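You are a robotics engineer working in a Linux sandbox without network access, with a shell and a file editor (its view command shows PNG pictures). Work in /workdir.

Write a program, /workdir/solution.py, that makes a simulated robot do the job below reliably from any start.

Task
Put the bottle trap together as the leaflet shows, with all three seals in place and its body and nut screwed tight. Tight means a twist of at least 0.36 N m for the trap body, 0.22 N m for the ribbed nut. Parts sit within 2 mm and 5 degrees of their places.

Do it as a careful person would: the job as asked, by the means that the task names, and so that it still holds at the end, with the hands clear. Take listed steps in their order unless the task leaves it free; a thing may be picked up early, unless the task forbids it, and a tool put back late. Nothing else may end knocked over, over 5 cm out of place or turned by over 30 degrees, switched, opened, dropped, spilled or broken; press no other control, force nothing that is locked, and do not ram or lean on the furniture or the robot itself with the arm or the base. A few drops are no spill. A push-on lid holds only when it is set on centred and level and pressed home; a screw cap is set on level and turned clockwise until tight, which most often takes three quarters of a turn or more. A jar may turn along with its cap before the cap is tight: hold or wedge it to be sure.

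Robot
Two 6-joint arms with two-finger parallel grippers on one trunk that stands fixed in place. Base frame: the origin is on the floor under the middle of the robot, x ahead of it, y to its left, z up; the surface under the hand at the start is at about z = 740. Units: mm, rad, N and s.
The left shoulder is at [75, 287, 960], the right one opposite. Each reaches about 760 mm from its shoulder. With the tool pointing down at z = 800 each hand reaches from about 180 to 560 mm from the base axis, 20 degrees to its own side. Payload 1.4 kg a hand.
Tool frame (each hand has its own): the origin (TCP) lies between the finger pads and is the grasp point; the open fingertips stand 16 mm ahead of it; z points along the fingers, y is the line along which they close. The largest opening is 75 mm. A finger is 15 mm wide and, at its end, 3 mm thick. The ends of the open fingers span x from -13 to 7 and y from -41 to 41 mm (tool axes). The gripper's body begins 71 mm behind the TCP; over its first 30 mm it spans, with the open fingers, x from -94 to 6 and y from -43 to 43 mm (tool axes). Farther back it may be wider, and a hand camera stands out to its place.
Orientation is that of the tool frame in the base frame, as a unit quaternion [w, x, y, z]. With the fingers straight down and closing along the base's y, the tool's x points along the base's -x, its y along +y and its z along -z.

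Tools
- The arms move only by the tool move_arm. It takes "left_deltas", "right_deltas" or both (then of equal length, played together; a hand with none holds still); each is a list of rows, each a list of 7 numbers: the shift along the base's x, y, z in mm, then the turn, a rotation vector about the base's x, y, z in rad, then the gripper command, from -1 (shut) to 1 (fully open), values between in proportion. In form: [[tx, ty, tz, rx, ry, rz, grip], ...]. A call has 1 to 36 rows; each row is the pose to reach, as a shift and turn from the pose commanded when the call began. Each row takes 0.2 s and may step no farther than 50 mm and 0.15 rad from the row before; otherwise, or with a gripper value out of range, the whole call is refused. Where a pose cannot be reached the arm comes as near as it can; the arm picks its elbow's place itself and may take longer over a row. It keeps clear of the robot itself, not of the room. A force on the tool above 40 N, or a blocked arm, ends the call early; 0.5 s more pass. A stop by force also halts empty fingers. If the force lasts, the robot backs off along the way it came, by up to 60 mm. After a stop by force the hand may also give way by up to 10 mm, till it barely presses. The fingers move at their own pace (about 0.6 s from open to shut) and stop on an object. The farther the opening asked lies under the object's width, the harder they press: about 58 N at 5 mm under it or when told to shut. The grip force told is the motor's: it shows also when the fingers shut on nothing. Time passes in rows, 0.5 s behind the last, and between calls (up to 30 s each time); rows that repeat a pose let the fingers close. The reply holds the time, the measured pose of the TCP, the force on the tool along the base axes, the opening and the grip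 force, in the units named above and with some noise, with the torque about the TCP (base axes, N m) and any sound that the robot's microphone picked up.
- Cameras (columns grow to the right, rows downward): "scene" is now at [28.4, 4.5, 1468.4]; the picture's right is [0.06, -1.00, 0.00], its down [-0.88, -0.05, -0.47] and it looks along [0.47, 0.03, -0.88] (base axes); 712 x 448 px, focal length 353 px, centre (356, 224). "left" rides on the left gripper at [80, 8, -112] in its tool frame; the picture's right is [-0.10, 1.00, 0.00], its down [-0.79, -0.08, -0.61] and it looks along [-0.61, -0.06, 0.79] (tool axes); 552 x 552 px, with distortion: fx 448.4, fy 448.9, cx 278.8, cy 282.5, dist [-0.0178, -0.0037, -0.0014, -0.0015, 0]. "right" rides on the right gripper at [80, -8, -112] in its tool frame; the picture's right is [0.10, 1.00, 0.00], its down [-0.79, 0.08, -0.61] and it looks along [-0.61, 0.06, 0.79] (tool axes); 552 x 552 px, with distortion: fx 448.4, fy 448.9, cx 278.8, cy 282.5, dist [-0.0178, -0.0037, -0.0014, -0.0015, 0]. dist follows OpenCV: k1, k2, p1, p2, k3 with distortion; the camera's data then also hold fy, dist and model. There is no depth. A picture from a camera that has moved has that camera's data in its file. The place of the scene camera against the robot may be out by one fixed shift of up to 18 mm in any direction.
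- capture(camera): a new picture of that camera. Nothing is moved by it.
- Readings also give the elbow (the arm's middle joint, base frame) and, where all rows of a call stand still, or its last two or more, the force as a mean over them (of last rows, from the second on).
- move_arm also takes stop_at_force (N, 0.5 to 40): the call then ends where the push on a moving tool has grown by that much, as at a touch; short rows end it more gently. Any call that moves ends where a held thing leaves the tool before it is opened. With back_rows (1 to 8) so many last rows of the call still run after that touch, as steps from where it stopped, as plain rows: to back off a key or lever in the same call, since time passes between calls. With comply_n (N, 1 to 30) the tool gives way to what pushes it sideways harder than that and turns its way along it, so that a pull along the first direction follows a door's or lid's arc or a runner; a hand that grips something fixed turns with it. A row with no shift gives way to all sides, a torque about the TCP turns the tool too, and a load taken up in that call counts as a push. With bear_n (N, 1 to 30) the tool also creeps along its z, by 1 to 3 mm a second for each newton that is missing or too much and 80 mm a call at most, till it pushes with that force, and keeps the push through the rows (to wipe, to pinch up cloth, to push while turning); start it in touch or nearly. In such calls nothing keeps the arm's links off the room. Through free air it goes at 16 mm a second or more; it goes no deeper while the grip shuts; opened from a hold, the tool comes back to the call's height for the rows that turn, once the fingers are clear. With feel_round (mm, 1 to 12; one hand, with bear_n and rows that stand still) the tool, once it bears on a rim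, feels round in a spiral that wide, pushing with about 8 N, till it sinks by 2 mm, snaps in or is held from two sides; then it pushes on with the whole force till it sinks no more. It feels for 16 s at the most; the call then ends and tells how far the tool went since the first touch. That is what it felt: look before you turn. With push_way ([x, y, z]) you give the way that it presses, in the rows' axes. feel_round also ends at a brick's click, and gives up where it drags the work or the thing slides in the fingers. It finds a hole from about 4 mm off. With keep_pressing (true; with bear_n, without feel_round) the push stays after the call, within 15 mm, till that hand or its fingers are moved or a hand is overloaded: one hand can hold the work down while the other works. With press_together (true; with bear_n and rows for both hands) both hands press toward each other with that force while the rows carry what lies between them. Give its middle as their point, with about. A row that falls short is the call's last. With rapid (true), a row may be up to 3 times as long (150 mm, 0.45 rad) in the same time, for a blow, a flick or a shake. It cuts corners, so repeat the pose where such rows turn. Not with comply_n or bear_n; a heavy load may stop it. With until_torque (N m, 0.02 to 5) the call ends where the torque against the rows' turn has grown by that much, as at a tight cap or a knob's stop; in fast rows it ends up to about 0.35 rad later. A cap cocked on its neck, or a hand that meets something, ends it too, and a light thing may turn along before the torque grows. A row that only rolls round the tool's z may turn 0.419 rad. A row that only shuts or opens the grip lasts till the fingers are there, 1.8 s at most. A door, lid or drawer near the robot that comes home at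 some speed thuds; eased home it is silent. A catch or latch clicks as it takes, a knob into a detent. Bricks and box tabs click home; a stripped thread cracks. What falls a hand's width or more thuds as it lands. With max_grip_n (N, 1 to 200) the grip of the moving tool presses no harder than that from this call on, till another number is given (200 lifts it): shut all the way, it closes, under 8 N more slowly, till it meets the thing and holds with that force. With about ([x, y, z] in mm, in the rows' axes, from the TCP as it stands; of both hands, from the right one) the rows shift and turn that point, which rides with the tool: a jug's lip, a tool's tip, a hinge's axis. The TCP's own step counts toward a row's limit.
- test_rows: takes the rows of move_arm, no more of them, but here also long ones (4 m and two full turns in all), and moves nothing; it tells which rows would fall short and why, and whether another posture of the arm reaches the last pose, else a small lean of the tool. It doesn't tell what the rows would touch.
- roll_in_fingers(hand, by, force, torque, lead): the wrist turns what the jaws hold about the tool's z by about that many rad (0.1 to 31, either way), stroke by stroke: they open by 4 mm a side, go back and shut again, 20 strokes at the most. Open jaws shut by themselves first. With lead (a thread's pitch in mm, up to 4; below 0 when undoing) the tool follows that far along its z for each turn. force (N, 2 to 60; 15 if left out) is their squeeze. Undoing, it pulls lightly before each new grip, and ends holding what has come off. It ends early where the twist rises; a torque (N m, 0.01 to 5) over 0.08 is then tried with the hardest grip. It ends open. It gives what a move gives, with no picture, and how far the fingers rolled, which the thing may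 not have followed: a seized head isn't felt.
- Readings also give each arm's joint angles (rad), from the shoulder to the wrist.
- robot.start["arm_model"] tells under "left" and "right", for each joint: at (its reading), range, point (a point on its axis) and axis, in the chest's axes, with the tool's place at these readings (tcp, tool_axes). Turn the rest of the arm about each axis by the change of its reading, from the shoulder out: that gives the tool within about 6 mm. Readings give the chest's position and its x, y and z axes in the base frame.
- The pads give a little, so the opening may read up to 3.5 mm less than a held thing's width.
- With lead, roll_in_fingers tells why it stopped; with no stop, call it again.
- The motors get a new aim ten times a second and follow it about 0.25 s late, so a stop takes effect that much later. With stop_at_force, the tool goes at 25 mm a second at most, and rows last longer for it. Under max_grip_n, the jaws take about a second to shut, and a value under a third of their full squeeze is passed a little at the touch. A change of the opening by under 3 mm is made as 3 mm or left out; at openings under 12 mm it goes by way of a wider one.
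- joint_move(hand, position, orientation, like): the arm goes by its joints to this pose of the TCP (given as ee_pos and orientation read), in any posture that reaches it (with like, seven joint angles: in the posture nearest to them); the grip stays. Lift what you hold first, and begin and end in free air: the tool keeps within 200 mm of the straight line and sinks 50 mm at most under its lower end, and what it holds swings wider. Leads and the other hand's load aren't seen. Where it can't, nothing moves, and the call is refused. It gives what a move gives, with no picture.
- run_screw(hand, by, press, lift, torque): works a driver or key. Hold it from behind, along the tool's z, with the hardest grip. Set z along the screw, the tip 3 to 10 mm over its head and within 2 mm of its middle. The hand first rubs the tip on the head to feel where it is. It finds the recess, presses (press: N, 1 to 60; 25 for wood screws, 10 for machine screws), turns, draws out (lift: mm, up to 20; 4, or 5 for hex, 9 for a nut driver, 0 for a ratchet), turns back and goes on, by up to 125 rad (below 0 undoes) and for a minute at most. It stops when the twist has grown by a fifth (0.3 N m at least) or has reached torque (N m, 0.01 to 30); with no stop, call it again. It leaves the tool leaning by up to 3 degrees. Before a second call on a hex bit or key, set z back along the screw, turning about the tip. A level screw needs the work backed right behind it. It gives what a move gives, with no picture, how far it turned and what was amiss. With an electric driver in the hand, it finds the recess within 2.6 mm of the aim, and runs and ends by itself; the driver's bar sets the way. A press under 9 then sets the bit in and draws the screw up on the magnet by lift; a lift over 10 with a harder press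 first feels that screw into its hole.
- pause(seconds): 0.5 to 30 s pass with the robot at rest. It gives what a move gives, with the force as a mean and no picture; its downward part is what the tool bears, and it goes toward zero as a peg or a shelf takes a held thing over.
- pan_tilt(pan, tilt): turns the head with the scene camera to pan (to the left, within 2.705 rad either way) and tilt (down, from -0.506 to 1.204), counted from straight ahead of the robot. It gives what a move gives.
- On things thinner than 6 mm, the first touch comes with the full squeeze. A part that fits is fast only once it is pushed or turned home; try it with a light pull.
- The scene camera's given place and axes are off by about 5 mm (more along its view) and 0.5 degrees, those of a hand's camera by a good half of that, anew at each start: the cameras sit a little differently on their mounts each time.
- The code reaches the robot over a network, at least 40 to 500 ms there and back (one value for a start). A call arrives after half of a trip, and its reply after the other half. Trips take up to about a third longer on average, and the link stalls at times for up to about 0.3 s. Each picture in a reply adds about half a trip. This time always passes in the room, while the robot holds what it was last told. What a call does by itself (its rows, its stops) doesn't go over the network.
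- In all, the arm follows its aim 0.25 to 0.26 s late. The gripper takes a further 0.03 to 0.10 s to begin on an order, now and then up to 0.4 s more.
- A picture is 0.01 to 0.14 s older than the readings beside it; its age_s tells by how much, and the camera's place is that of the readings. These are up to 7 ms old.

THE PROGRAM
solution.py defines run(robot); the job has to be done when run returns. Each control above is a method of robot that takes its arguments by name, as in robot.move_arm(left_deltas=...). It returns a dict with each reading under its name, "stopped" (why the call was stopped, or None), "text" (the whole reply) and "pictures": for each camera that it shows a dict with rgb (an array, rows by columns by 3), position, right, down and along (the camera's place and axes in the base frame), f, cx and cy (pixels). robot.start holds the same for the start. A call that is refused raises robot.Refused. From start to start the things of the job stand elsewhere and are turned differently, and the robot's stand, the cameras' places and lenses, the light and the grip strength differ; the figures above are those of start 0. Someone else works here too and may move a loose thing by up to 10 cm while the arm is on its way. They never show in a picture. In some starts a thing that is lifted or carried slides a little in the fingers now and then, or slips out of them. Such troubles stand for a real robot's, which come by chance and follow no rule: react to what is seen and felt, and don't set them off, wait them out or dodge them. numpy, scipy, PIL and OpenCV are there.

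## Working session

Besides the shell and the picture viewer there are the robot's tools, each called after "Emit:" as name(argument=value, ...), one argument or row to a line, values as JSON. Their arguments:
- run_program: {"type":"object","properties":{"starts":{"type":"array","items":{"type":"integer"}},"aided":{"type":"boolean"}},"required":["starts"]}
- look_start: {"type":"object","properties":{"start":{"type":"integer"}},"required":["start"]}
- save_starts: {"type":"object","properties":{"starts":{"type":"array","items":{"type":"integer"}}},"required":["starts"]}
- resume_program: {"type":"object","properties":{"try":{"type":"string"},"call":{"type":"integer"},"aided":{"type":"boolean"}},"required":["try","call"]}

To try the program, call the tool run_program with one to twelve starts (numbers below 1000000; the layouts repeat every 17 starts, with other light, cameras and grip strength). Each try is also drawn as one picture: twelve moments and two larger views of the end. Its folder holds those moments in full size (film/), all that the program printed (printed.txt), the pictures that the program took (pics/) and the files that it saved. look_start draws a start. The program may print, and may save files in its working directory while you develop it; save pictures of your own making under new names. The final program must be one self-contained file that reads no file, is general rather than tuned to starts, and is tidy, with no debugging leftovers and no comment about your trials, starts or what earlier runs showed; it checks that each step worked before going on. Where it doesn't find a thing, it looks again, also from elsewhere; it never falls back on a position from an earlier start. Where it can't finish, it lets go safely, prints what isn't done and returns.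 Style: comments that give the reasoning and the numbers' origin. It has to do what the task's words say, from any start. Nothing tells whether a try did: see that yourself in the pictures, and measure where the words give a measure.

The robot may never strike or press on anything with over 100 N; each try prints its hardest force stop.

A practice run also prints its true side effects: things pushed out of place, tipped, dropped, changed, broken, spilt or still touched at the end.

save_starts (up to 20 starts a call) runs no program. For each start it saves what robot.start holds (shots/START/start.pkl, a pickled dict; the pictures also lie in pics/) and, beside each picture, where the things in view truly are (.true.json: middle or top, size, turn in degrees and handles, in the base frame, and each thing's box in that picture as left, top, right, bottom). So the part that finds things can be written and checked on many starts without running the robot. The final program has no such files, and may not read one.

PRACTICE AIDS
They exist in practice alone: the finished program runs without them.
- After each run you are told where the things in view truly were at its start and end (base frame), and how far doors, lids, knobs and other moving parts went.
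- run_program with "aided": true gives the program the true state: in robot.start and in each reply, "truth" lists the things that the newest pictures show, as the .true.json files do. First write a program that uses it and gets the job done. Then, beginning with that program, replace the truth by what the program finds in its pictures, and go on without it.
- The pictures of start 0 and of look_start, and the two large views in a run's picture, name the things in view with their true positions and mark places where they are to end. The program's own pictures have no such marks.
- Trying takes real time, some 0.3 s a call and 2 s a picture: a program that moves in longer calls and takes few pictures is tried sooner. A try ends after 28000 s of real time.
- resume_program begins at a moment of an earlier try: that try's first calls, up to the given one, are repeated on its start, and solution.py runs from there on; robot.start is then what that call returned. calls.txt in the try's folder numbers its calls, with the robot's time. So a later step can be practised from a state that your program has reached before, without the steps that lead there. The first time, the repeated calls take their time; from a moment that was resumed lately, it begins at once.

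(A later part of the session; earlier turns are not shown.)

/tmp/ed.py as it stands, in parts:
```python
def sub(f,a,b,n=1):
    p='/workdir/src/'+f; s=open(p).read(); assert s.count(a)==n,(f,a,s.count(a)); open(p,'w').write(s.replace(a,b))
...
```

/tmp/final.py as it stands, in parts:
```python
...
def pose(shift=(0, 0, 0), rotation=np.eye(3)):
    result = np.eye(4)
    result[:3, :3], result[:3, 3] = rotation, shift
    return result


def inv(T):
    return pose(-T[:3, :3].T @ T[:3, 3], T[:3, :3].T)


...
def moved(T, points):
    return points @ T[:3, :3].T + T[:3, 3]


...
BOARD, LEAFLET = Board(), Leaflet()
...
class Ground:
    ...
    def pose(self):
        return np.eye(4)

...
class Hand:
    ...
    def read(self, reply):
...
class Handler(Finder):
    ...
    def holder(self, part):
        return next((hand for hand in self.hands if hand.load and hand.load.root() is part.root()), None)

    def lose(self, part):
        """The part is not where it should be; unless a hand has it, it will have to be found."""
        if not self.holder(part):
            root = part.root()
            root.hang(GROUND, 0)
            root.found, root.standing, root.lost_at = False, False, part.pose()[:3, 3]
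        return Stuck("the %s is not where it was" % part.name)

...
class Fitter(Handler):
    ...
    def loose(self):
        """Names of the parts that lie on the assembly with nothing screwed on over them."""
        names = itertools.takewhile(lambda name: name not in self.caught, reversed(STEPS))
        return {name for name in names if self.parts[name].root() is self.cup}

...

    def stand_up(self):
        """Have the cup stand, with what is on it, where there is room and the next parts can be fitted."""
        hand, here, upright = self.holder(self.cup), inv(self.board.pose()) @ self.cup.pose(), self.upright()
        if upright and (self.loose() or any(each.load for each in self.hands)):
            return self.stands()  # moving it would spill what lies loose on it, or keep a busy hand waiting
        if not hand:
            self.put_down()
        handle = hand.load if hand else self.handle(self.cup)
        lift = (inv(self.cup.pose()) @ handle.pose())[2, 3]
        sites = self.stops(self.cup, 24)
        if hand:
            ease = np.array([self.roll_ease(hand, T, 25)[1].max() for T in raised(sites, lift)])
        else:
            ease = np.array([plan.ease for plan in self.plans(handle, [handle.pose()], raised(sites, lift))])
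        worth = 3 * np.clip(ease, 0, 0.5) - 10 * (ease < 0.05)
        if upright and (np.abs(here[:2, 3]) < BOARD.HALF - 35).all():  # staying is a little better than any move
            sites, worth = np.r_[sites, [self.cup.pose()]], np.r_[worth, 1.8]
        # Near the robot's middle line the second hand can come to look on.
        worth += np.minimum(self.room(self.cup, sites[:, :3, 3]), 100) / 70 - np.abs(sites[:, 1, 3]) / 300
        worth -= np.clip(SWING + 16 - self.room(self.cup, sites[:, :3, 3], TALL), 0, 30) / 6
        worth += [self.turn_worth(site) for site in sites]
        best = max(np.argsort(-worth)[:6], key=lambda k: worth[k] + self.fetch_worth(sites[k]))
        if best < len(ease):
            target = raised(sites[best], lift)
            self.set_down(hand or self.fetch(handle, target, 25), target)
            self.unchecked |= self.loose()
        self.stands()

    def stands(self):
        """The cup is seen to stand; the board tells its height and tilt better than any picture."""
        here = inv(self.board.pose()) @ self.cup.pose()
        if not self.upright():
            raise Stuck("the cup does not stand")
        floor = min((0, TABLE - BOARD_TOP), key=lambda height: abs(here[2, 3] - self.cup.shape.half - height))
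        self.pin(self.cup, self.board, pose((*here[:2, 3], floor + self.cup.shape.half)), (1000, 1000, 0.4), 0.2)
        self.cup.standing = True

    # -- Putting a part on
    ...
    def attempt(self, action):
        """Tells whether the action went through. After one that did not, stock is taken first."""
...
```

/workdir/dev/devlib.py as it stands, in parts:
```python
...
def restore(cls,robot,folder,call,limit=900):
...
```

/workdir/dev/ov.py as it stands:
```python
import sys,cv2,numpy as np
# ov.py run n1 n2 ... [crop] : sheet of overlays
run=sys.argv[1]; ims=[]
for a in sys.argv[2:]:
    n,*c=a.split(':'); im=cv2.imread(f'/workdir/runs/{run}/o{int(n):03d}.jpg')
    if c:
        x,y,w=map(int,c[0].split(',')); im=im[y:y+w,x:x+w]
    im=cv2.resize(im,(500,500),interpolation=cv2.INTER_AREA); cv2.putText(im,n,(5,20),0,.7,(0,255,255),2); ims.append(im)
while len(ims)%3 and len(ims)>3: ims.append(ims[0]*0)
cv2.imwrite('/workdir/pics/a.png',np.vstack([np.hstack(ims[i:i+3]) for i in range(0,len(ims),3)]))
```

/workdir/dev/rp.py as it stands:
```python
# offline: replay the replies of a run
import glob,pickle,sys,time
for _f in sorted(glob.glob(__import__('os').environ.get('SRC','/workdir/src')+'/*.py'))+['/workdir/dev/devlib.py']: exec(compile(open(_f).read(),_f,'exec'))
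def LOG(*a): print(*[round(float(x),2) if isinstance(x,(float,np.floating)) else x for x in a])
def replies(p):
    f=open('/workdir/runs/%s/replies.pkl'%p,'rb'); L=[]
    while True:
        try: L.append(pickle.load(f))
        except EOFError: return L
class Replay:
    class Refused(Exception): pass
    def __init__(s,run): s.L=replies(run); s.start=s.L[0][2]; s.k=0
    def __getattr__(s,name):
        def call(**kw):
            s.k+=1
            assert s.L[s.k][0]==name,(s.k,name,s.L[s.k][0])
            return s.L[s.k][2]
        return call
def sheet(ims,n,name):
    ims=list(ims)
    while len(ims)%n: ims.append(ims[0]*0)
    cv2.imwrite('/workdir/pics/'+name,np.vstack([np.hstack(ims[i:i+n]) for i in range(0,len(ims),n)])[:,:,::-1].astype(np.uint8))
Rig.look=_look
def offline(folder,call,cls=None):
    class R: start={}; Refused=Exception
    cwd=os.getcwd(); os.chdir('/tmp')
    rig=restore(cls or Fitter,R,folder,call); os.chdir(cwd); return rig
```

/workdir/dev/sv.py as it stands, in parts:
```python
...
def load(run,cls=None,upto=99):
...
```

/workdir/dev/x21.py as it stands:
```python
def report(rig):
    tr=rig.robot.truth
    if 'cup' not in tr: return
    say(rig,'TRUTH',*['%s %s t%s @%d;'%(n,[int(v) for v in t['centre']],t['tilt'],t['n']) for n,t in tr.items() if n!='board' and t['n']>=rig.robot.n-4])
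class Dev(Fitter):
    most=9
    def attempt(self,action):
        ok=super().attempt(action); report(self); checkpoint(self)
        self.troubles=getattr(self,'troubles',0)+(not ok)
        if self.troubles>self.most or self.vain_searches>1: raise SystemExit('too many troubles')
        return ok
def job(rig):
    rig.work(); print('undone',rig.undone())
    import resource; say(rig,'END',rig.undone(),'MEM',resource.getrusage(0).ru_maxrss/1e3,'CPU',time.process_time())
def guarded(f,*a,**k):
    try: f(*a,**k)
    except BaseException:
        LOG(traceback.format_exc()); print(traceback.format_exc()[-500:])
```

```bash
cd /workdir; grep -v "CHECKP" runs/056_start1/log.txt | awk '!/snapshot/ || ++n<12' | cut -c1-300 | head -90
```

```text
[133 325/2] plan seal 1.0 right tilt 15.0
[136 333/8] close in seal 0.82
[138 336/11] close in seal 0.84
[140 341/14] clasp seal 2.8 21.0
[142 343/18] held seal [ 0.4 -0.5  1.3  1.7 -0.9  0.1]
[142 343/18] carry seal 1.0
[147 352/32] looks [('cup', [0.58, 0.62]), ('seal', [0.87, 0.92])]
[147 352/32] end seal 2.97 0.36
[147 352/32] align seal [-1.7  2.4 49.3] [-1.7  2.4] [-0.3 -0.1]
[152 360/41] looks [('cup', [0.55, 0.6]), ('seal', [0.89, 0.91])]
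[152 360/41] end seal 0.4 0.32
[152 360/41] align seal [-0.2 -0.4 31.6] [-0.2 -0.4] [-0.1  0.1]
[156 367/47] clings seal 0.03
[158 367/50] looks [('cup', [0.57, 0.64]), ('seal', [0.81, 0.9])]
[158 367/50] seat seal 0.9 [-1.2 -0.8  6.2] [-10.8  -8. ]
[158 367/50] stroke seal right 1.23 [ 0.7  0.7 -0. ] [-0.5 -0.9  0. ] [ 0.2 -0.1 -1. ]
[163 383/62] looks [('cup', [0.61, 0.76]), ('seal', [0.82, 0.92])]
[167 389/67] looks [('cup', [0.62, 0.7]), ('seal', [0.83, 0.83])]
[177 405/80] looks [('cup', [0.62, 0.76]), ('seal', [0.84, 0.66])]
[177 405/80] seat seal 0.84 [ 0.5  0.4 -0.5] [0.2 1. ]
[177 405/80] TRUTH cup [474, -28, 777] t0 @177; seal [475, -28, 794] t0 @177; tube [234, -38, 798] t0 @177; cone [342, -29, 754] t180 @177; pipe [436, -248, 791] t0 @177; washer [317, -224, 761] t0 @177; body [404, 124, 779] t93 @177; nut [409, -138, 759] t180 @177;
[177 405/81] plan body 1.0 left tilt 60.0
[179 414/87] close in body 0.51
[181 417/90] close in body 0.51
[183 422/94] clasp body 43.9 50.7
[185 424/98] held body [-0.1 -0.6 -0.9  0.8  0.3 -0.7]
[185 424/98] carry body 1.0
[191 440/119] looks [('cup', [0.64, None]), ('body', [0.55, 0.44])]
[191 440/119] end body 2.73 1.19
[191 440/119] align body [-2.4 -0.4 86.5] [-2.7  0.3] [ 0.4 -1. ]
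[195 445/126] looks [('cup', [0.64, None]), ('body', [0.5, 0.44])]
[195 445/126] end body 1.17 1.08
[197 452/133] second body 2.16 0.45 [-225.9   -0.1  146.1]
[197 452/133] align body [-1.9 -0.1 72.7] [-2.1 -0.5] [0.2 0.6]
[204 461/145] looks [('cup', [0.69, None]), ('body', [0.59, 0.47])]
[204 461/145] end body 1.47 0.74
[204 461/145] align body [ 1.7  0.6 74. ] [1.4 0.6] [ 0.5 -0. ]
[209 468/155] looks [('cup', [0.67, None]), ('body', [0.6, 0.47])]
[209 468/155] end body 1.2 0.76
[211 476/165] second body 1.28 0.38 [ -40.2 -220.6  145.7]
[211 476/165] align body [-0.3  1.2 75.2] [-0.2  1.3] [-0.2 -0.1]
[216 481/173] looks [('cup', [0.64, None]), ('body', [0.58, 0.47])]
[216 481/173] end body 0.45 0.68
[216 481/173] align body [ 0.1 -0.6 74.5] [ 0.3 -0.3] [-0.2 -0.4]
[217 485/176] lower body 64.3 [ 1.3  0.6 65.2] [ 0.4 -1.9  3.3]
[221 490/183] outlet 6 9 [-3.2  0.   0. ]
[222 490/186] outlet 0 9 [-9.4 -9.   5.8]
[222 490/186] looks [('cup', [0.0, None]), ('body', [0.0, 0.0])]
[222 490/186] seat body 0 [ 0.3 -0.   0.2] [-0.1  0. ]
[222 490/186] TROUBLE Stuck('the cup is not where it was') False
[222 490/186] TRUTH cup [501, -30, 774] t67 @222; seal [517, -28, 780] t67 @222; tube [234, -38, 798] t0 @222; cone [342, -29, 754] t180 @222; pipe [436, -248, 791] t0 @222; washer [317, -224, 761] t0 @222; body [562, -10, 793] t67 @222; nut [409, -138, 759] t180 @222;
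[225 498/191] snapshot [53.9 84.8 15. ] 370 37 right
[227 505/197] snapshot [-61.4 136.6  15. ] 370 10 left
[230 513/204] snapshot [145.6 196.2  15. ] 370 2 right
[232 517/207] snapshot [46.   5.3 15. ] 370 0 right
[234 523/213] snapshot [-280. -120.   15.] 370 203 left
[237 534/221] snapshot [-120.1  120.1   15. ] 370 165 left
[239 539/227] snapshot [  80.  -119.9   15. ] 370 125 right
[241 546/233] snapshot [280.  120.2  15. ] 370 81 right
[243 550/238] snapshot [-320.   120.1   15. ] 370 52 left
[245 555/243] snapshot [160.  120.2  15. ] 370 37 right
[247 562/248] snapshot [ -80.  -119.8   15. ] 370 24 left
[316 774/444] TROUBLE Stuck('not found: body') False
[316 774/444] TRUTH cup [501, -30, 774] t67 @316; seal [517, -28, 780] t67 @316; tube [234, -38, 798] t0 @316; cone [342, -29, 754] t180 @316; pipe [436, -248, 791] t0 @316; washer [317, -224, 761] t0 @316; body [562, -10, 793] t67 @316; nut [409, -138, 759] t180 @316;
[318 783/449] TRUTH cup [501, -30, 774] t67 @318; seal [517, -28, 780] t67 @318; tube [234, -38, 798] t0 @318; cone [342, -29, 754] t180 @318; pipe [436, -248, 791] t0 @318; washer [317, -224, 761] t0 @318; body [562, -10, 793] t67 @318; nut [409, -138, 759] t180 @318;
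[417 1068/700] TROUBLE Stuck('not found: body') False
[417 1068/700] TRUTH cup [501, -30, 774] t67 @417; seal [517, -28, 780] t67 @417; tube [234, -38, 798] t0 @417; cone [342, -29, 754] t180 @417; pipe [436, -248, 791] t0 @417; washer [317, -224, 761] t0 @417; body [562, -10, 793] t67 @417; nut [409, -138, 759] t180 @417;
Traceback (most recent call last):
  File "solution.py", line 2590, in guarded
    try: f(*a,**k)
         ~^^^^^^^^
  File "solution.py", line 2587, in job
    rig.work(); print('undone',rig.undone())
    ~~~~~~~~^^
  File "solution.py", line 2481, in work
    in_a_row = 0 if self.attempt(self.advance) else in_a_row + 1
                    ~~~~~~~~~~~~^^^^^^^^^^^^^^
  File "solution.py", line 2584, in attempt
    if self.troubles>self.most or self.vain_searches>1: raise SystemExit('too many troubles')
                                                        ^^^^^^^^^^^^^^^^^^^^^^^^^^^^^^^^^^^^^
SystemExit: too many troubles
```

View /workdir/runs/056_start1/film.png

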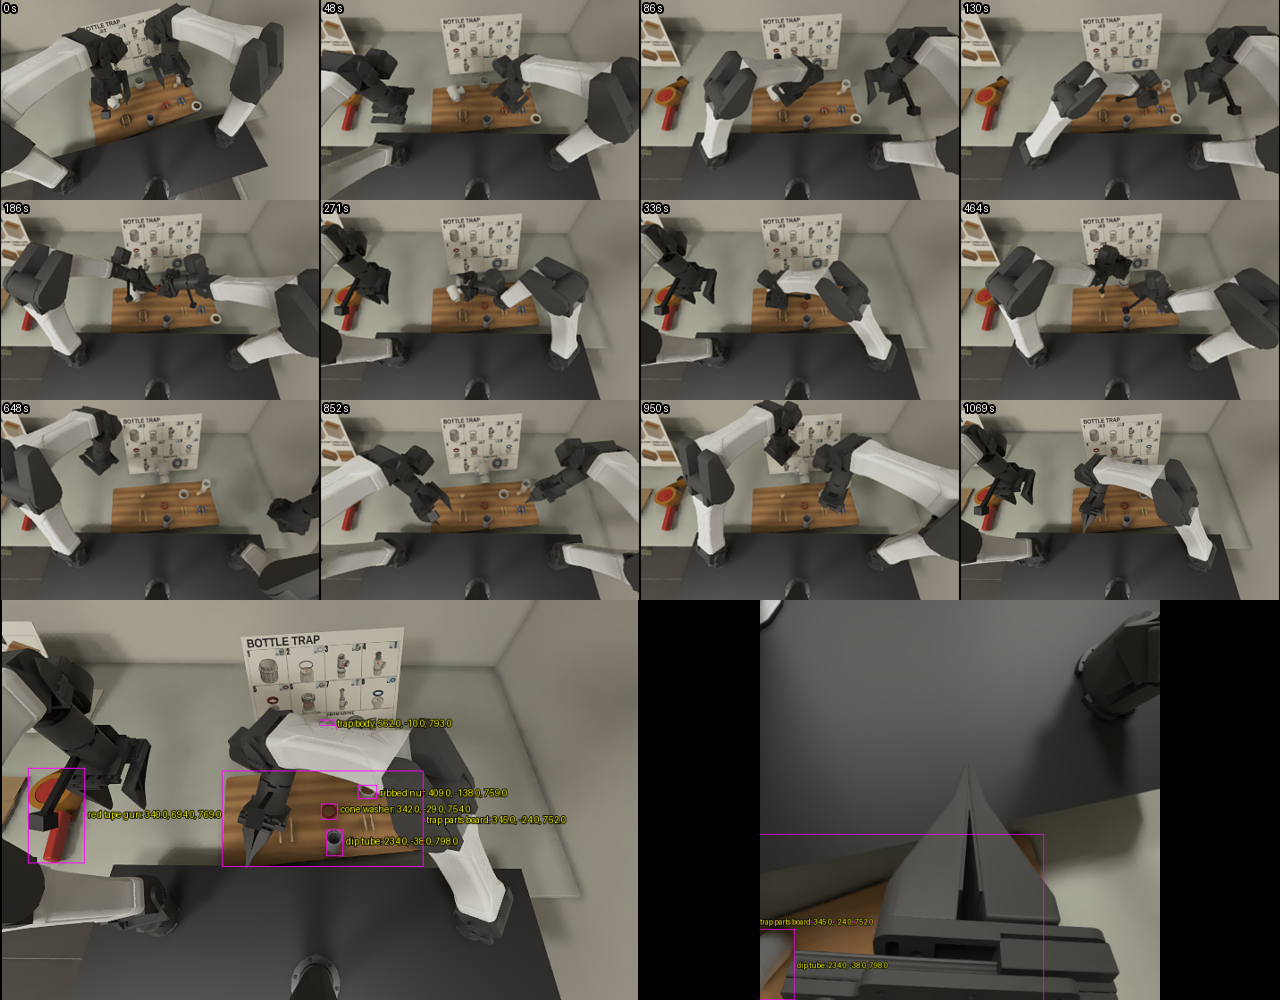

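```bash
cd /workdir; cat dev/tr.py; cat > /tmp/t4.py <<'EOF'
import pickle,sys,numpy as np
np.set_printoptions(precision=2,suppress=True,linewidth=200)
run,a,b,h,n=sys.argv[1],int(sys.argv[2]),int(sys.argv[3]),sys.argv[4],int(sys.argv[5])
f=open('/workdir/runs/%s/replies.pkl'%run,'rb')
try:
    while 1:
        name,kw,r=pickle.load(f)
        if a<=n<=b:
            print(n,name,r.get('time_s'),[ (k,len(v),np.array(v[-1])) for k,v in kw.items() if k.endswith('deltas')],r.get(h+'_ee_pos'),r.get(h+'_grip_width'),r.get(h+'_ft_force'),[(t['name'][-4:],t['centre'],t['tilt'],t['yaw']) for t in r.get('truth',[]) if t['name'] in('trap cup','trap body')], [l for l in r['text'].split('\n') if 'heard' in l or 'stop' in l])
        n+=1
except EOFError: pass
EOF
python /tmp/t4.py 056_start1 214 222 left 132; python dev/ov.py 056_start1 215 216 221 222
```

```text
exec(open('/workdir/dev/rp.py').read())
# tr.py run from to names
run=sys.argv[1]; a,b=int(sys.argv[2]),int(sys.argv[3]); L=replies(run); off=int(open(f'/workdir/runs/{run}/off').read()) if os.path.exists(f'/workdir/runs/{run}/off') else 0
for n in range(a,b+1):
    name,kw,r=L[n-off]; T={NAMES[t['name']]:t for t in r.get('truth',[]) if t['name'] in NAMES}
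    s=' '.join('%s %s t%s y%s;'%(k,T[k]['centre'],T[k]['tilt'],T[k]['yaw']) for k in sys.argv[4:] if k in T)
    h=[k[:-7] for k in kw if k.endswith('_deltas')]
    print(n,name,kw.get('camera',''),*['%s %d %s F%s w%s'%(x,len(kw[x+'_deltas']),r[x+'_ee_pos'],r[x+'_ft_force'],r[x+'_grip_width']) for x in h],s)
214 move_arm 481.4 [('left_deltas', 4, array([-0.29,  0.22, -0.66,  0.  ,  0.  ,  0.  , -1.  ]))] [462.5, -26.2, 902.2] 43.9 [0.9, 0.3, 0.1] [(' cup', [474.0, -28.0, 777.0], 0, -57.0), ('body', [483.0, -18.0, 851.0], 0, 50.0)] []
215 capture None [] None None None [(' cup', [474.0, -28.0, 777.0], 0, -57.0), ('body', [483.0, -18.0, 851.0], 0, 50.0)] []
216 capture None [] None None None [(' cup', [474.0, -28.0, 777.0], 0, -57.0), ('body', [483.0, -18.0, 851.0], 0, 50.0)] []
217 move_arm 485.1 [('left_deltas', 4, array([ -0.03,   0.76, -10.18,  -0.01,   0.  ,  -0.  ,  -1.  ]))] [463.5, -24.7, 893.1] 43.9 [0.4, -1.9, 3.3] [(' cup', [475.0, -30.0, 777.0], 1, -57.0), ('body', [483.0, -19.0, 843.0], 1, 50.0)] []
218 move_arm 486.4 [('left_deltas', 2, array([ 1.91,  0.31,  4.05, -0.  , -0.01,  0.  , -1.  ]))] [463.2, -25.5, 893.8] 43.9 [-1.2, 0.0, -0.7] [(' cup', [475.0, -30.0, 777.0], 1, -57.0), ('body', [483.0, -19.0, 843.0], 1, 50.0)] []
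219 move_arm 487.8 [('left_deltas', 1, array([0. , 0. , 0. , 0. , 0. , 0. , 0.6]))] [463.3, -25.4, 893.8] 59.9 [-0.3, -0.4, 0.1] [(' cup', [477.0, -30.0, 777.0], 5, -57.0), ('body', [491.0, -19.0, 842.0], 5, 50.0)] []
220 move_arm 490.1 [('left_deltas', 7, array([-34.34,  28.25,  24.98,   0.  ,   0.  ,  -0.  ,   0.6 ]))] [431.9, 0.1, 921.7] 59.9 [1.5, -1.2, -0.7] [(' cup', [501.0, -30.0, 774.0], 67, -66.0), ('body', [562.0, -10.0, 793.0], 67, 83.0)] []
221 capture None [] None None None [(' cup', [501.0, -30.0, 774.0], 67, -66.0), ('body', [562.0, -10.0, 793.0], 67, 83.0)] []
222 capture None [] None None None [(' cup', [501.0, -30.0, 774.0], 67, -66.0), ('body', [562.0, -10.0, 793.0], 67, 83.0)] []
```

View /workdir/pics/a.png

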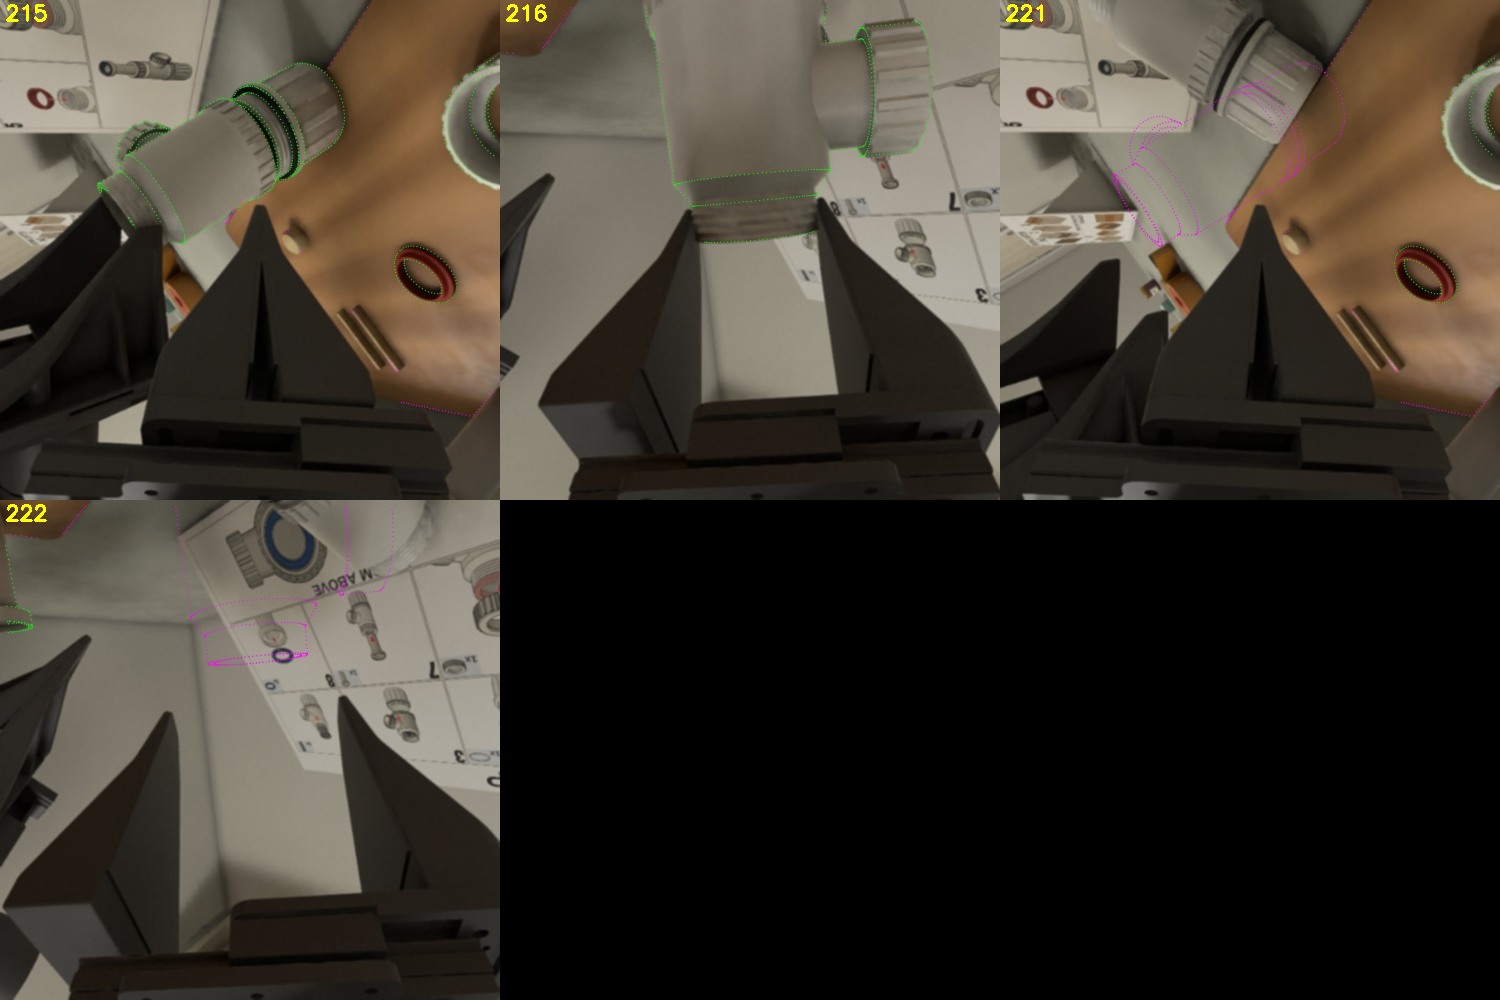

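```bash
cd /workdir; cat > /tmp/e1.py <<'EOF'
exec(open('/tmp/ed.py').read())
sub('i_job.py','''    def stand_up(self):
        """Have the cup stand, with what is on it, where there is room and the next parts can be fitted."""
        hand, here, upright = self.holder(self.cup), inv(self.board.pose()) @ self.cup.pose(), self.upright()
        if upright and (self.loose() or any(each.load for each in self.hands)):
''','''    def inside(self):
        """How far the cup's axis is inside the board's edge."""
        return (BOARD.HALF - np.abs(inv(self.board.pose()) @ self.cup.pose())[:2, 3]).min()

    def teeters(self):
        """Whether the cup overhangs the edge, where the body's outlet would pull it over, and can still be moved."""
        return 0 < self.inside() < 22 and self.loose() <= {"seal"}

    def stand_up(self):
        """Have the cup stand, with what is on it, where there is room and the next parts can be fitted."""
        hand, upright = self.holder(self.cup), self.upright()
        if upright and not self.teeters() and (self.loose() or any(each.load for each in self.hands)):
''')
sub('i_job.py','''        if upright and (np.abs(here[:2, 3]) < BOARD.HALF - 35).all():  # staying''','''        if upright and self.inside() > 35:  # staying''')
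sub('i_job.py','''        self.cup.standing = True
''','''        self.cup.standing = not self.teeters()
''')
EOF
python /tmp/e1.py; python dev/final.py /tmp/final.py; grep -n "HALF =" src/b_shapes.py
cat > dev/x37.py <<'EOF'
def run(robot):
    rig=restore(Dev,robot,'055_start1',132); rig.troubles=0; rig.shaken=True
    def go(rig):
        rig.attempt(rig.advance); rig.lose(rig.cup); job(rig)
    guarded(go,rig)
EOF
dev/mk.sh dev/x21.py dev/x37.py
```

```text
unused in edges {'step'}
unused in edges {'step', 'eye'}
unused in edges {'step', 'eye'}
2467 lines; over 120: []
122:    HALF = np.array([280.2, 135.2])
```

Emit:
resume_program(
  try="055_start1",
  call=132,
  aided=true,
)

```text
start 1: the program ran to its end; ended at 1266 s after 419 calls; force stops 0; side effects: none; picture: runs/057_start1/film.png
truly, at the start (base frame, mm): trap cup middle [474.0, -28.0, 777.0], turned -57.0 degrees; cup seal middle [283.0, 85.0, 761.0], turned -84.0 degrees; dip tube middle [234.0, -38.0, 798.0], turned 170.0 degrees; cone washer middle [307.0, -134.0, 763.0], turned -84.0 degrees; inlet pipe middle [436.0, -248.0, 791.0], turned -157.0 degrees; flat washer middle [317.0, -224.0, 761.0], turned -84.0 degrees; trap body middle [404.0, 124.0, 779.0], turned -63.0 degrees; ribbed nut middle [264.0, -293.0, 759.0], turned 14.0 degrees; trap parts board middle [345.0, -24.0, 752.0], turned -84.0 degrees; trap leaflet middle [673.0, -15.0, 873.0], turned -83.0 degrees
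truly, at the end (base frame, mm): trap cup middle [260.0, 14.0, 777.0], turned -115.0 degrees; cup seal middle [259.0, 14.0, 794.0], turned 134.0 degrees; cone washer middle [260.0, 14.0, 877.0], turned -61.0 degrees; inlet pipe middle [260.0, 15.0, 906.0], turned -98.0 degrees; flat washer middle [260.0, 14.0, 944.0], turned -108.0 degrees; trap body middle [273.0, 13.0, 836.0], turned -3.0 degrees; ribbed nut middle [260.0, 14.0, 875.0], turned 137.0 degrees; trap parts board middle [345.0, -24.0, 752.0], turned -84.0 degrees; red tape gun middle [340.0, 694.0, 769.0], turned 10.0 degrees
undone []
```

```bash
cd /workdir; grep -v "CHECKP\|\] \(looks\|end\|align\|wind\|second\|outlet\) \|TEXT.*torque" runs/057_start1/log.txt | awk '!/snapshot/ || ++n<12' | cut -c1-260 | head -150
```

```text
[133 325/2] plan seal 1.0 right tilt 15.0
[136 333/7] close in seal 0.82
[138 336/10] close in seal 0.84
[140 341/13] clasp seal 2.0 21.4
[142 343/17] held seal [-1.9  0.8 -2.2 -2.2  3.6 -0.1]
[142 343/17] carry seal 1.0
[154 364/41] clings seal 0.03
[156 364/44] seat seal 0.89 [ 0.1  0.2 -0.6] [-0.8  0. ]
[156 364/44] TRUTH cup [474, -28, 777] t0 @156; seal [474, -28, 794] t0 @156; tube [234, -38, 798] t0 @156; cone [342, -29, 754] t180 @156; pipe [436, -248, 791] t0 @156; washer [317, -224, 761] t0 @156; body [404, 124, 779] t93 @156; nut [409, -138, 759] t180
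[158 370/47] snapshot [54.6 84.5 15. ] 370 37 right
[161 377/53] snapshot [ 16.9 131.   23.2] 260 13 right
[161 377/54] found cup 0.73 [ 17.9 128.5  24. ] [ 0.  0. 10.] [(0.41, 'cup'), (0.37, 'cup')]
[161 377/54] TRUTH cup [474, -28, 777] t0 @161; seal [474, -28, 794] t0 @161; tube [234, -38, 798] t0 @161; cone [342, -29, 754] t180 @161; pipe [436, -248, 791] t0 @161; washer [317, -224, 761] t0 @161; body [404, 124, 779] t93 @161; nut [409, -138, 759] t180
[165 384/60] seat seal 0.93 [ 0.2  0.1 -0.5] [-1.   0.5]
[165 384/60] TRUTH cup [474, -28, 777] t0 @165; seal [474, -28, 794] t0 @165; tube [234, -38, 798] t0 @165; cone [342, -29, 754] t180 @165; pipe [436, -248, 791] t0 @165; washer [317, -224, 761] t0 @165; body [404, 124, 779] t93 @165; nut [409, -138, 759] t180
[165 384/63] site [431. -45. 777.] [69.4] [135.6] 3 10 6.14
[165 384/64] plan cup 1.0 right tilt 0.0
[168 399/71] close in cup 0.66
[170 402/74] close in cup 0.61
[172 407/77] clasp cup 59.2 18.1
[174 409/82] held cup [ 0.2 -0.4  2.3 -0.5 -1.   1.7]
[174 409/82] carry cup 1.0
[182 422/97] set down cup 0.66 [ -0.4   0.5   0.1   0.4   0.1 -22. ]
[182 422/97] TRUTH cup [428, -44, 777] t0 @182; seal [428, -44, 794] t0 @182; tube [234, -38, 798] t0 @182; cone [342, -29, 754] t180 @182; pipe [436, -248, 791] t0 @182; washer [317, -224, 761] t0 @182; body [404, 124, 779] t93 @182; nut [409, -138, 759] t180
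[186 431/106] seat seal 0.86 [-0.3  0.1 -0.4] [-0.7 -0.9]
[186 431/106] TRUTH cup [428, -44, 777] t0 @186; seal [428, -44, 794] t0 @186; tube [234, -38, 798] t0 @186; cone [342, -29, 754] t180 @186; pipe [436, -248, 791] t0 @186; washer [317, -224, 761] t0 @186; body [404, 124, 779] t93 @186; nut [409, -138, 759] t18
[186 431/106] plan body 0.97 left tilt 60.0
[189 442/112] close in body 0.54
[191 445/114] close in body 0.59
[193 449/117] clasp body 43.9 50.8
[195 451/120] held body [-0.6 -0.3 -1.9  0.1  1.  -0.9]
[195 451/121] carry body 1.0
[207 478/155] lower body 64.3 [ 0.5 -0.5 65.2] [ 0.3 -0.4  2.1]
[212 483/163] seat body 0.66 [-0.2  0.3  0.3] [ 0.1 -0.1]
[212 483/163] TRUTH cup [429, -45, 777] t0 @212; seal [428, -46, 794] t0 @212; tube [234, -38, 798] t0 @212; cone [342, -29, 754] t180 @212; pipe [436, -248, 791] t0 @212; washer [317, -224, 761] t0 @212; body [437, -36, 842] t0 @212; nut [409, -138, 759] t180
[215 492/169] close in body 0.68
[217 495/172] close in body 0.61
[219 500/175] clasp body 43.7 51.0
[225 520/206] lifted body 0.82 20.71 -0.59
[225 520/206] TRUTH cup [422, -45, 796] t1 @225; seal [423, -45, 813] t1 @225; tube [234, -38, 798] t0 @225; cone [342, -29, 754] t180 @225; pipe [436, -248, 791] t0 @225; washer [317, -224, 761] t0 @225; body [410, -43, 862] t1 @225; nut [409, -138, 759] t180
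[227 535/227] station [417.6  74.5 898. ] [-0.4 -0.8  0.5] 1.6
[229 538/233] close in cup 0.77
[231 542/239] close in cup 0.72
[234 548/247] clasp cup 55.0 51.1
[243 577/289] clasp body 43.9 50.9
[252 606/343] clasp body 43.4 50.7
[261 627/383] tight body [ 0.   0.3 59. ]
[263 627/388] home body [ 0.1  0.1 59.5]
[263 627/388] TRUTH cup [406, 73, 895] t57 @263; seal [399, 60, 903] t57 @263; tube [234, -38, 798] t0 @263; cone [342, -29, 754] t180 @263; pipe [436, -248, 791] t0 @263; washer [317, -224, 761] t0 @263; body [377, 39, 936] t57 @263; nut [409, -138, 759] t180
[263 627/398] site [429.9 -46.2 777. ] [68.5] [175.1] 7 11 6.12
[263 627/398] carry body 0.97
[271 657/433] set down body 0.65 [ -2.7   0.5   2.2  -0.1  -1.  -74. ]
[271 657/433] TRUTH cup [424, -45, 777] t0 @271; seal [425, -44, 794] t0 @271; tube [234, -38, 798] t0 @271; cone [342, -29, 754] t180 @271; pipe [436, -248, 791] t0 @271; washer [317, -224, 761] t0 @271; body [428, -57, 836] t0 @271; nut [409, -138, 759] t180
[271 657/433] plan tube 1.0 left tilt 30.0
[274 669/440] close in tube 0.81
[276 672/442] close in tube 0.75
[278 677/445] clasp tube 36.7 29.5
[280 679/448] held tube [  0.7  -2.2   1.1  -0.8  -0.4 -14. ]
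[280 679/448] carry tube 1.0
[297 708/482] lower tube 81.5 [-1.5 -0.2 80.6] [ 1.9 -1.7  0.5]
[306 720/499] lower tube 65.2 [ 0.1  0.2 66.5] [ 0.8 -2.5  0. ]
[307 724/502] lower tube 2.33 [-0.7 -0.4  3.3] [0.1 0.5 0.4]
[312 729/509] seat tube 0.56 [ 0.8 -3.3  4.9] [ 0.7 -1.3]
[312 729/509] TRUTH cup [424, -45, 777] t0 @312; seal [425, -44, 794] t0 @312; tube [424, -44, 825] t0 @312; cone [342, -29, 754] t180 @312; pipe [436, -248, 791] t0 @312; washer [317, -224, 761] t0 @312; body [428, -57, 836] t0 @312; nut [409, -138, 759] t180
[315 739/516] close in cone 0.84
[317 742/519] close in cone 0.81
[323 754/525] clasp cone 6.2 37.0
[325 756/530] held cone [-1.4  0.5 -0.1 -1.9  2.8 -0.8]
[325 756/530] turn over cone 81 0.38
[329 768/545] close in cone 0.86
[331 771/549] close in cone 0.84
[333 776/555] clasp cone 4.8 20.8
[336 781/561] carry cone 0.45
[345 803/583] set down cone 0.81 [  -1.    -1.    -0.4   -0.     0.1 -150.6]
[345 803/583] TRUTH cup [424, -45, 777] t0 @345; seal [425, -44, 794] t0 @345; tube [424, -44, 825] t0 @345; cone [309, 190, 754] t0 @345; pipe [436, -248, 791] t0 @345; washer [317, -224, 761] t0 @345; body [428, -57, 836] t0 @345; nut [409, -138, 759] t180 @
[345 803/583] plan cone 1.0 left tilt 15.0
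[348 812/589] close in cone 0.91
[350 815/592] close in cone 0.92
[355 825/599] clasp cone 5.3 20.9
[357 827/603] held cone [-0.6  0.   0.2  0.1 -3.5 -0.4]
[357 827/603] carry cone 1.0
[369 852/636] lower cone 43.83 [-0.  -0.2 44.4] [ 1.3 -1.6  0.1]
[373 857/640] clings cone 0.07
[375 857/644] seat cone 0.95 [-0.3 -0.7 -0.4] [-0.2  0.2]
[375 857/644] TRUTH cup [424, -45, 777] t0 @375; seal [425, -44, 794] t0 @375; tube [424, -44, 825] t0 @375; cone [423, -45, 877] t0 @375; pipe [436, -248, 791] t0 @375; washer [317, -224, 761] t0 @375; body [428, -57, 836] t0 @375; nut [409, -138, 759] t180 @
[377 865/648] close in nut 0.78
[379 868/651] close in nut 0.77
[381 873/654] clasp nut 52.8 29.6
[383 875/657] held nut [-0.2 -0.4 -0.3  0.3 -0.2  3.4]
[383 875/658] turn over nut 124 0.81
[388 892/678] close in nut 0.79
[390 895/681] close in nut 0.86
[392 899/685] clasp nut 53.4 30.4
[395 904/690] carry nut 1.0
[404 922/708] set down nut 0.77 [-0.2 -1.5 -1.7  2.3  0.  30. ]
[404 922/708] TRUTH cup [424, -45, 777] t0 @404; seal [425, -44, 794] t0 @404; tube [424, -44, 825] t0 @404; cone [423, -45, 877] t0 @404; pipe [436, -248, 791] t0 @404; washer [317, -224, 761] t0 @404; body [428, -57, 836] t0 @404; nut [370, 198, 759] t0 @404
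[404 922/708] plan nut 1.0 left tilt 15.0
[406 930/713] close in nut 0.64
[408 932/716] close in nut 0.66
[410 937/718] clasp nut 53.0 30.0
[412 939/722] held nut [ 0.5  0.1 -1.2 -0.2 -0.5 -3.8]
[412 939/722] carry nut 0.97
[425 965/752] lower nut 46.72 [-0.4 -0.4 46.2] [ 2.8 -1.9  0.6]
[430 970/760] seat nut 0.65 [-0.5 -0.   0.6] [0.4 0.1]
[430 970/760] TRUTH cup [423, -44, 777] t0 @430; seal [424, -44, 794] t0 @430; tube [424, -44, 825] t0 @430; cone [422, -44, 877] t0 @430; pipe [436, -248, 791] t0 @430; washer [317, -224, 761] t0 @430; body [427, -57, 836] t0 @430; nut [423, -44, 882] t0 @430
[433 981/767] close in nut 0.6
[435 985/771] close in nut 0.58
[437 990/775] clasp nut 52.6 50.4
[443 1009/815] lifted nut 0.83 18.44 -0.57
[444 1009/819] TRUTH cup [411, -44, 796] t2 @444; seal [412, -44, 813] t2 @444; tube [412, -44, 844] t2 @444; cone [414, -43, 897] t2 @444; pipe [436, -248, 791] t0 @444; washer [317, -224, 761] t0 @444; body [406, -55, 856] t2 @444; nut [415, -43, 900] t2 @44
[446 1025/849] station [416.7  72.1 894.1] [-0.4 -0.8  0.5] 1.6
[448 1029/857] close in cup 0.84
[450 1032/864] close in cup 0.76
[452 1037/871] clasp cup 54.6 50.8
[459 1054/917] wide nut 0.18 0.49 [-12.8  -1.5  -0.2  -1.1  -4.3  -6.6]
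[461 1068/937] clasp nut 52.8 50.8
[470 1098/998] clasp nut 52.6 51.0
[479 1127/1063] clasp nut 52.9 50.9
[489 1144/1103] tight nut [-0.5 -0.6 37.5]
[491 1144/1108] home nut [ 0.3 -0.3 37. ]
[491 1144/1108] TRUTH cup [404, 68, 884] t58 @491; seal [397, 55, 892] t58 @491; tube [384, 32, 909] t57 @491; cone [363, -7, 937] t58 @491; pipe [436, -248, 791] t0 @491; washer [317, -224, 761] t0 @491; body [371, 32, 921] t58 @491; nut [364, -5, 936] t58 @4
[491 1144/1113] site [263.   17.4 777. ] [200.] [200.] 16 19 2.87
[491 1144/1113] carry nut 1.0
[500 1170/1161] set down nut 0.54 [  0.2  -2.8  -0.   -0.2   0.3 -23.9]
[500 1170/1161] TRUTH cup [260, 14, 777] t0 @500; seal [259, 14, 794] t0 @500; tube [259, 14, 825] t0 @500; cone [259, 14, 877] t0 @500; pipe [436, -248, 791] t0 @500; washer [317, -224, 761] t0 @500; body [273, 13, 836] t0 @500; nut [260, 14, 875] t0 @500;
[500 1170/1161] plan pipe 1.0 right tilt 15.0
[502 1175/1165] close in pipe 0.75
[504 1178/1167] close in pipe 0.76
[506 1183/1170] clasp pipe 46.9 30.4
[508 1185/1174] held pipe [ 2.7  0.3  1.3  0.2 -0.4 -6.7]
[508 1185/1174] carry pipe 1.0
[519 1207/1201] lower pipe 81.0 [-0.  -0.4 82.4] [1.8 2.1 1.8]
[520 1208/1203] lower pipe 68.7 [-0.6  0.5 69.4] [-2.5 -6.3 -1.8]
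[525 1214/1212] seat pipe 0.74 [-0.3  0.6  0.4] [-0.   0.1]
[525 1214/1212] TRUTH cup [260, 14, 777] t0 @525; seal [259, 14, 794] t0 @525; tube [259, 14, 825] t0 @525; cone [260, 14, 877] t0 @525; pipe [260, 15, 906] t0 @525; washer [317, -224, 761] t0 @525; body [273, 13, 836] t0 @525; nut [260, 14, 875] t0 @525;
[525 1214/1212] plan washer 1.0 right tilt 15.0
[527 1220/1216] close in washer 0.93
[529 1223/1218] close in washer 0.9
[533 1231/1223] clasp washer 7.0 17.0
[535 1233/1227] held washer [-1.   1.5  0.7 -0.  -0.9  0.1]
[535 1233/1227] carry washer 1.0
[548 1258/1257] clings washer 0.05
[550 1258/1261] seat washer 0.83 [-0.4  0.   0. ] [-0.2 -0.9]
[550 1258/1261] TRUTH cup [260, 14, 777] t0 @550; seal [259, 14, 794] t0 @550; tube [259, 14, 825] t0 @550; cone [260, 14, 877] t0 @550; pipe [260, 15, 906] t0 @550; washer [260, 14, 944] t0 @550; body [273, 13, 836] t0 @550; nut [260, 14, 875] t0 @550;
[550 1258/1261] TRUTH cup [260, 14, 777] t0 @550; seal [259, 14, 794] t0 @550; tube [259, 14, 825] t0 @550; cone [260, 14, 877] t0 @550; pipe [260, 15, 906] t0 @550; washer [260, 14, 944] t0 @550; body [273, 13, 836] t0 @550; nut [260, 14, 875] t0 @550;
[551 1266/1264] TRUTH cup [260, 14, 777] t0 @551; seal [259, 14, 794] t0 @551; tube [259, 14, 825] t0 @551; cone [260, 14, 877] t0 @551; pipe [260, 15, 906] t0 @551; washer [260, 14, 944] t0 @551; body [273, 13, 836] t0 @551; nut [260, 14, 875] t0 @551;
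[551 1266/1264] END [] MEM 313.25 CPU 129.62
```

```bash
cd /workdir; cp -r src dev/src_057; python dev/final.py; cp solution.py dev/final_058.py; grep -n "self.log\|truth\|traceback\|SS\b" solution.py | head
```

```text
unused in edges {'step'}
unused in edges {'eye', 'step'}
unused in edges {'eye', 'step'}
2467 lines; over 120: []
768:    STIFFNESS = np.array([80.0, 80, 80, 10, 10, 10])  # of the motors' control, N m per rad, measured by pressing
2163:        aims = q - 7e-3 * hand.kin.jacobian(q)[:, 2] / hand.STIFFNESS
```

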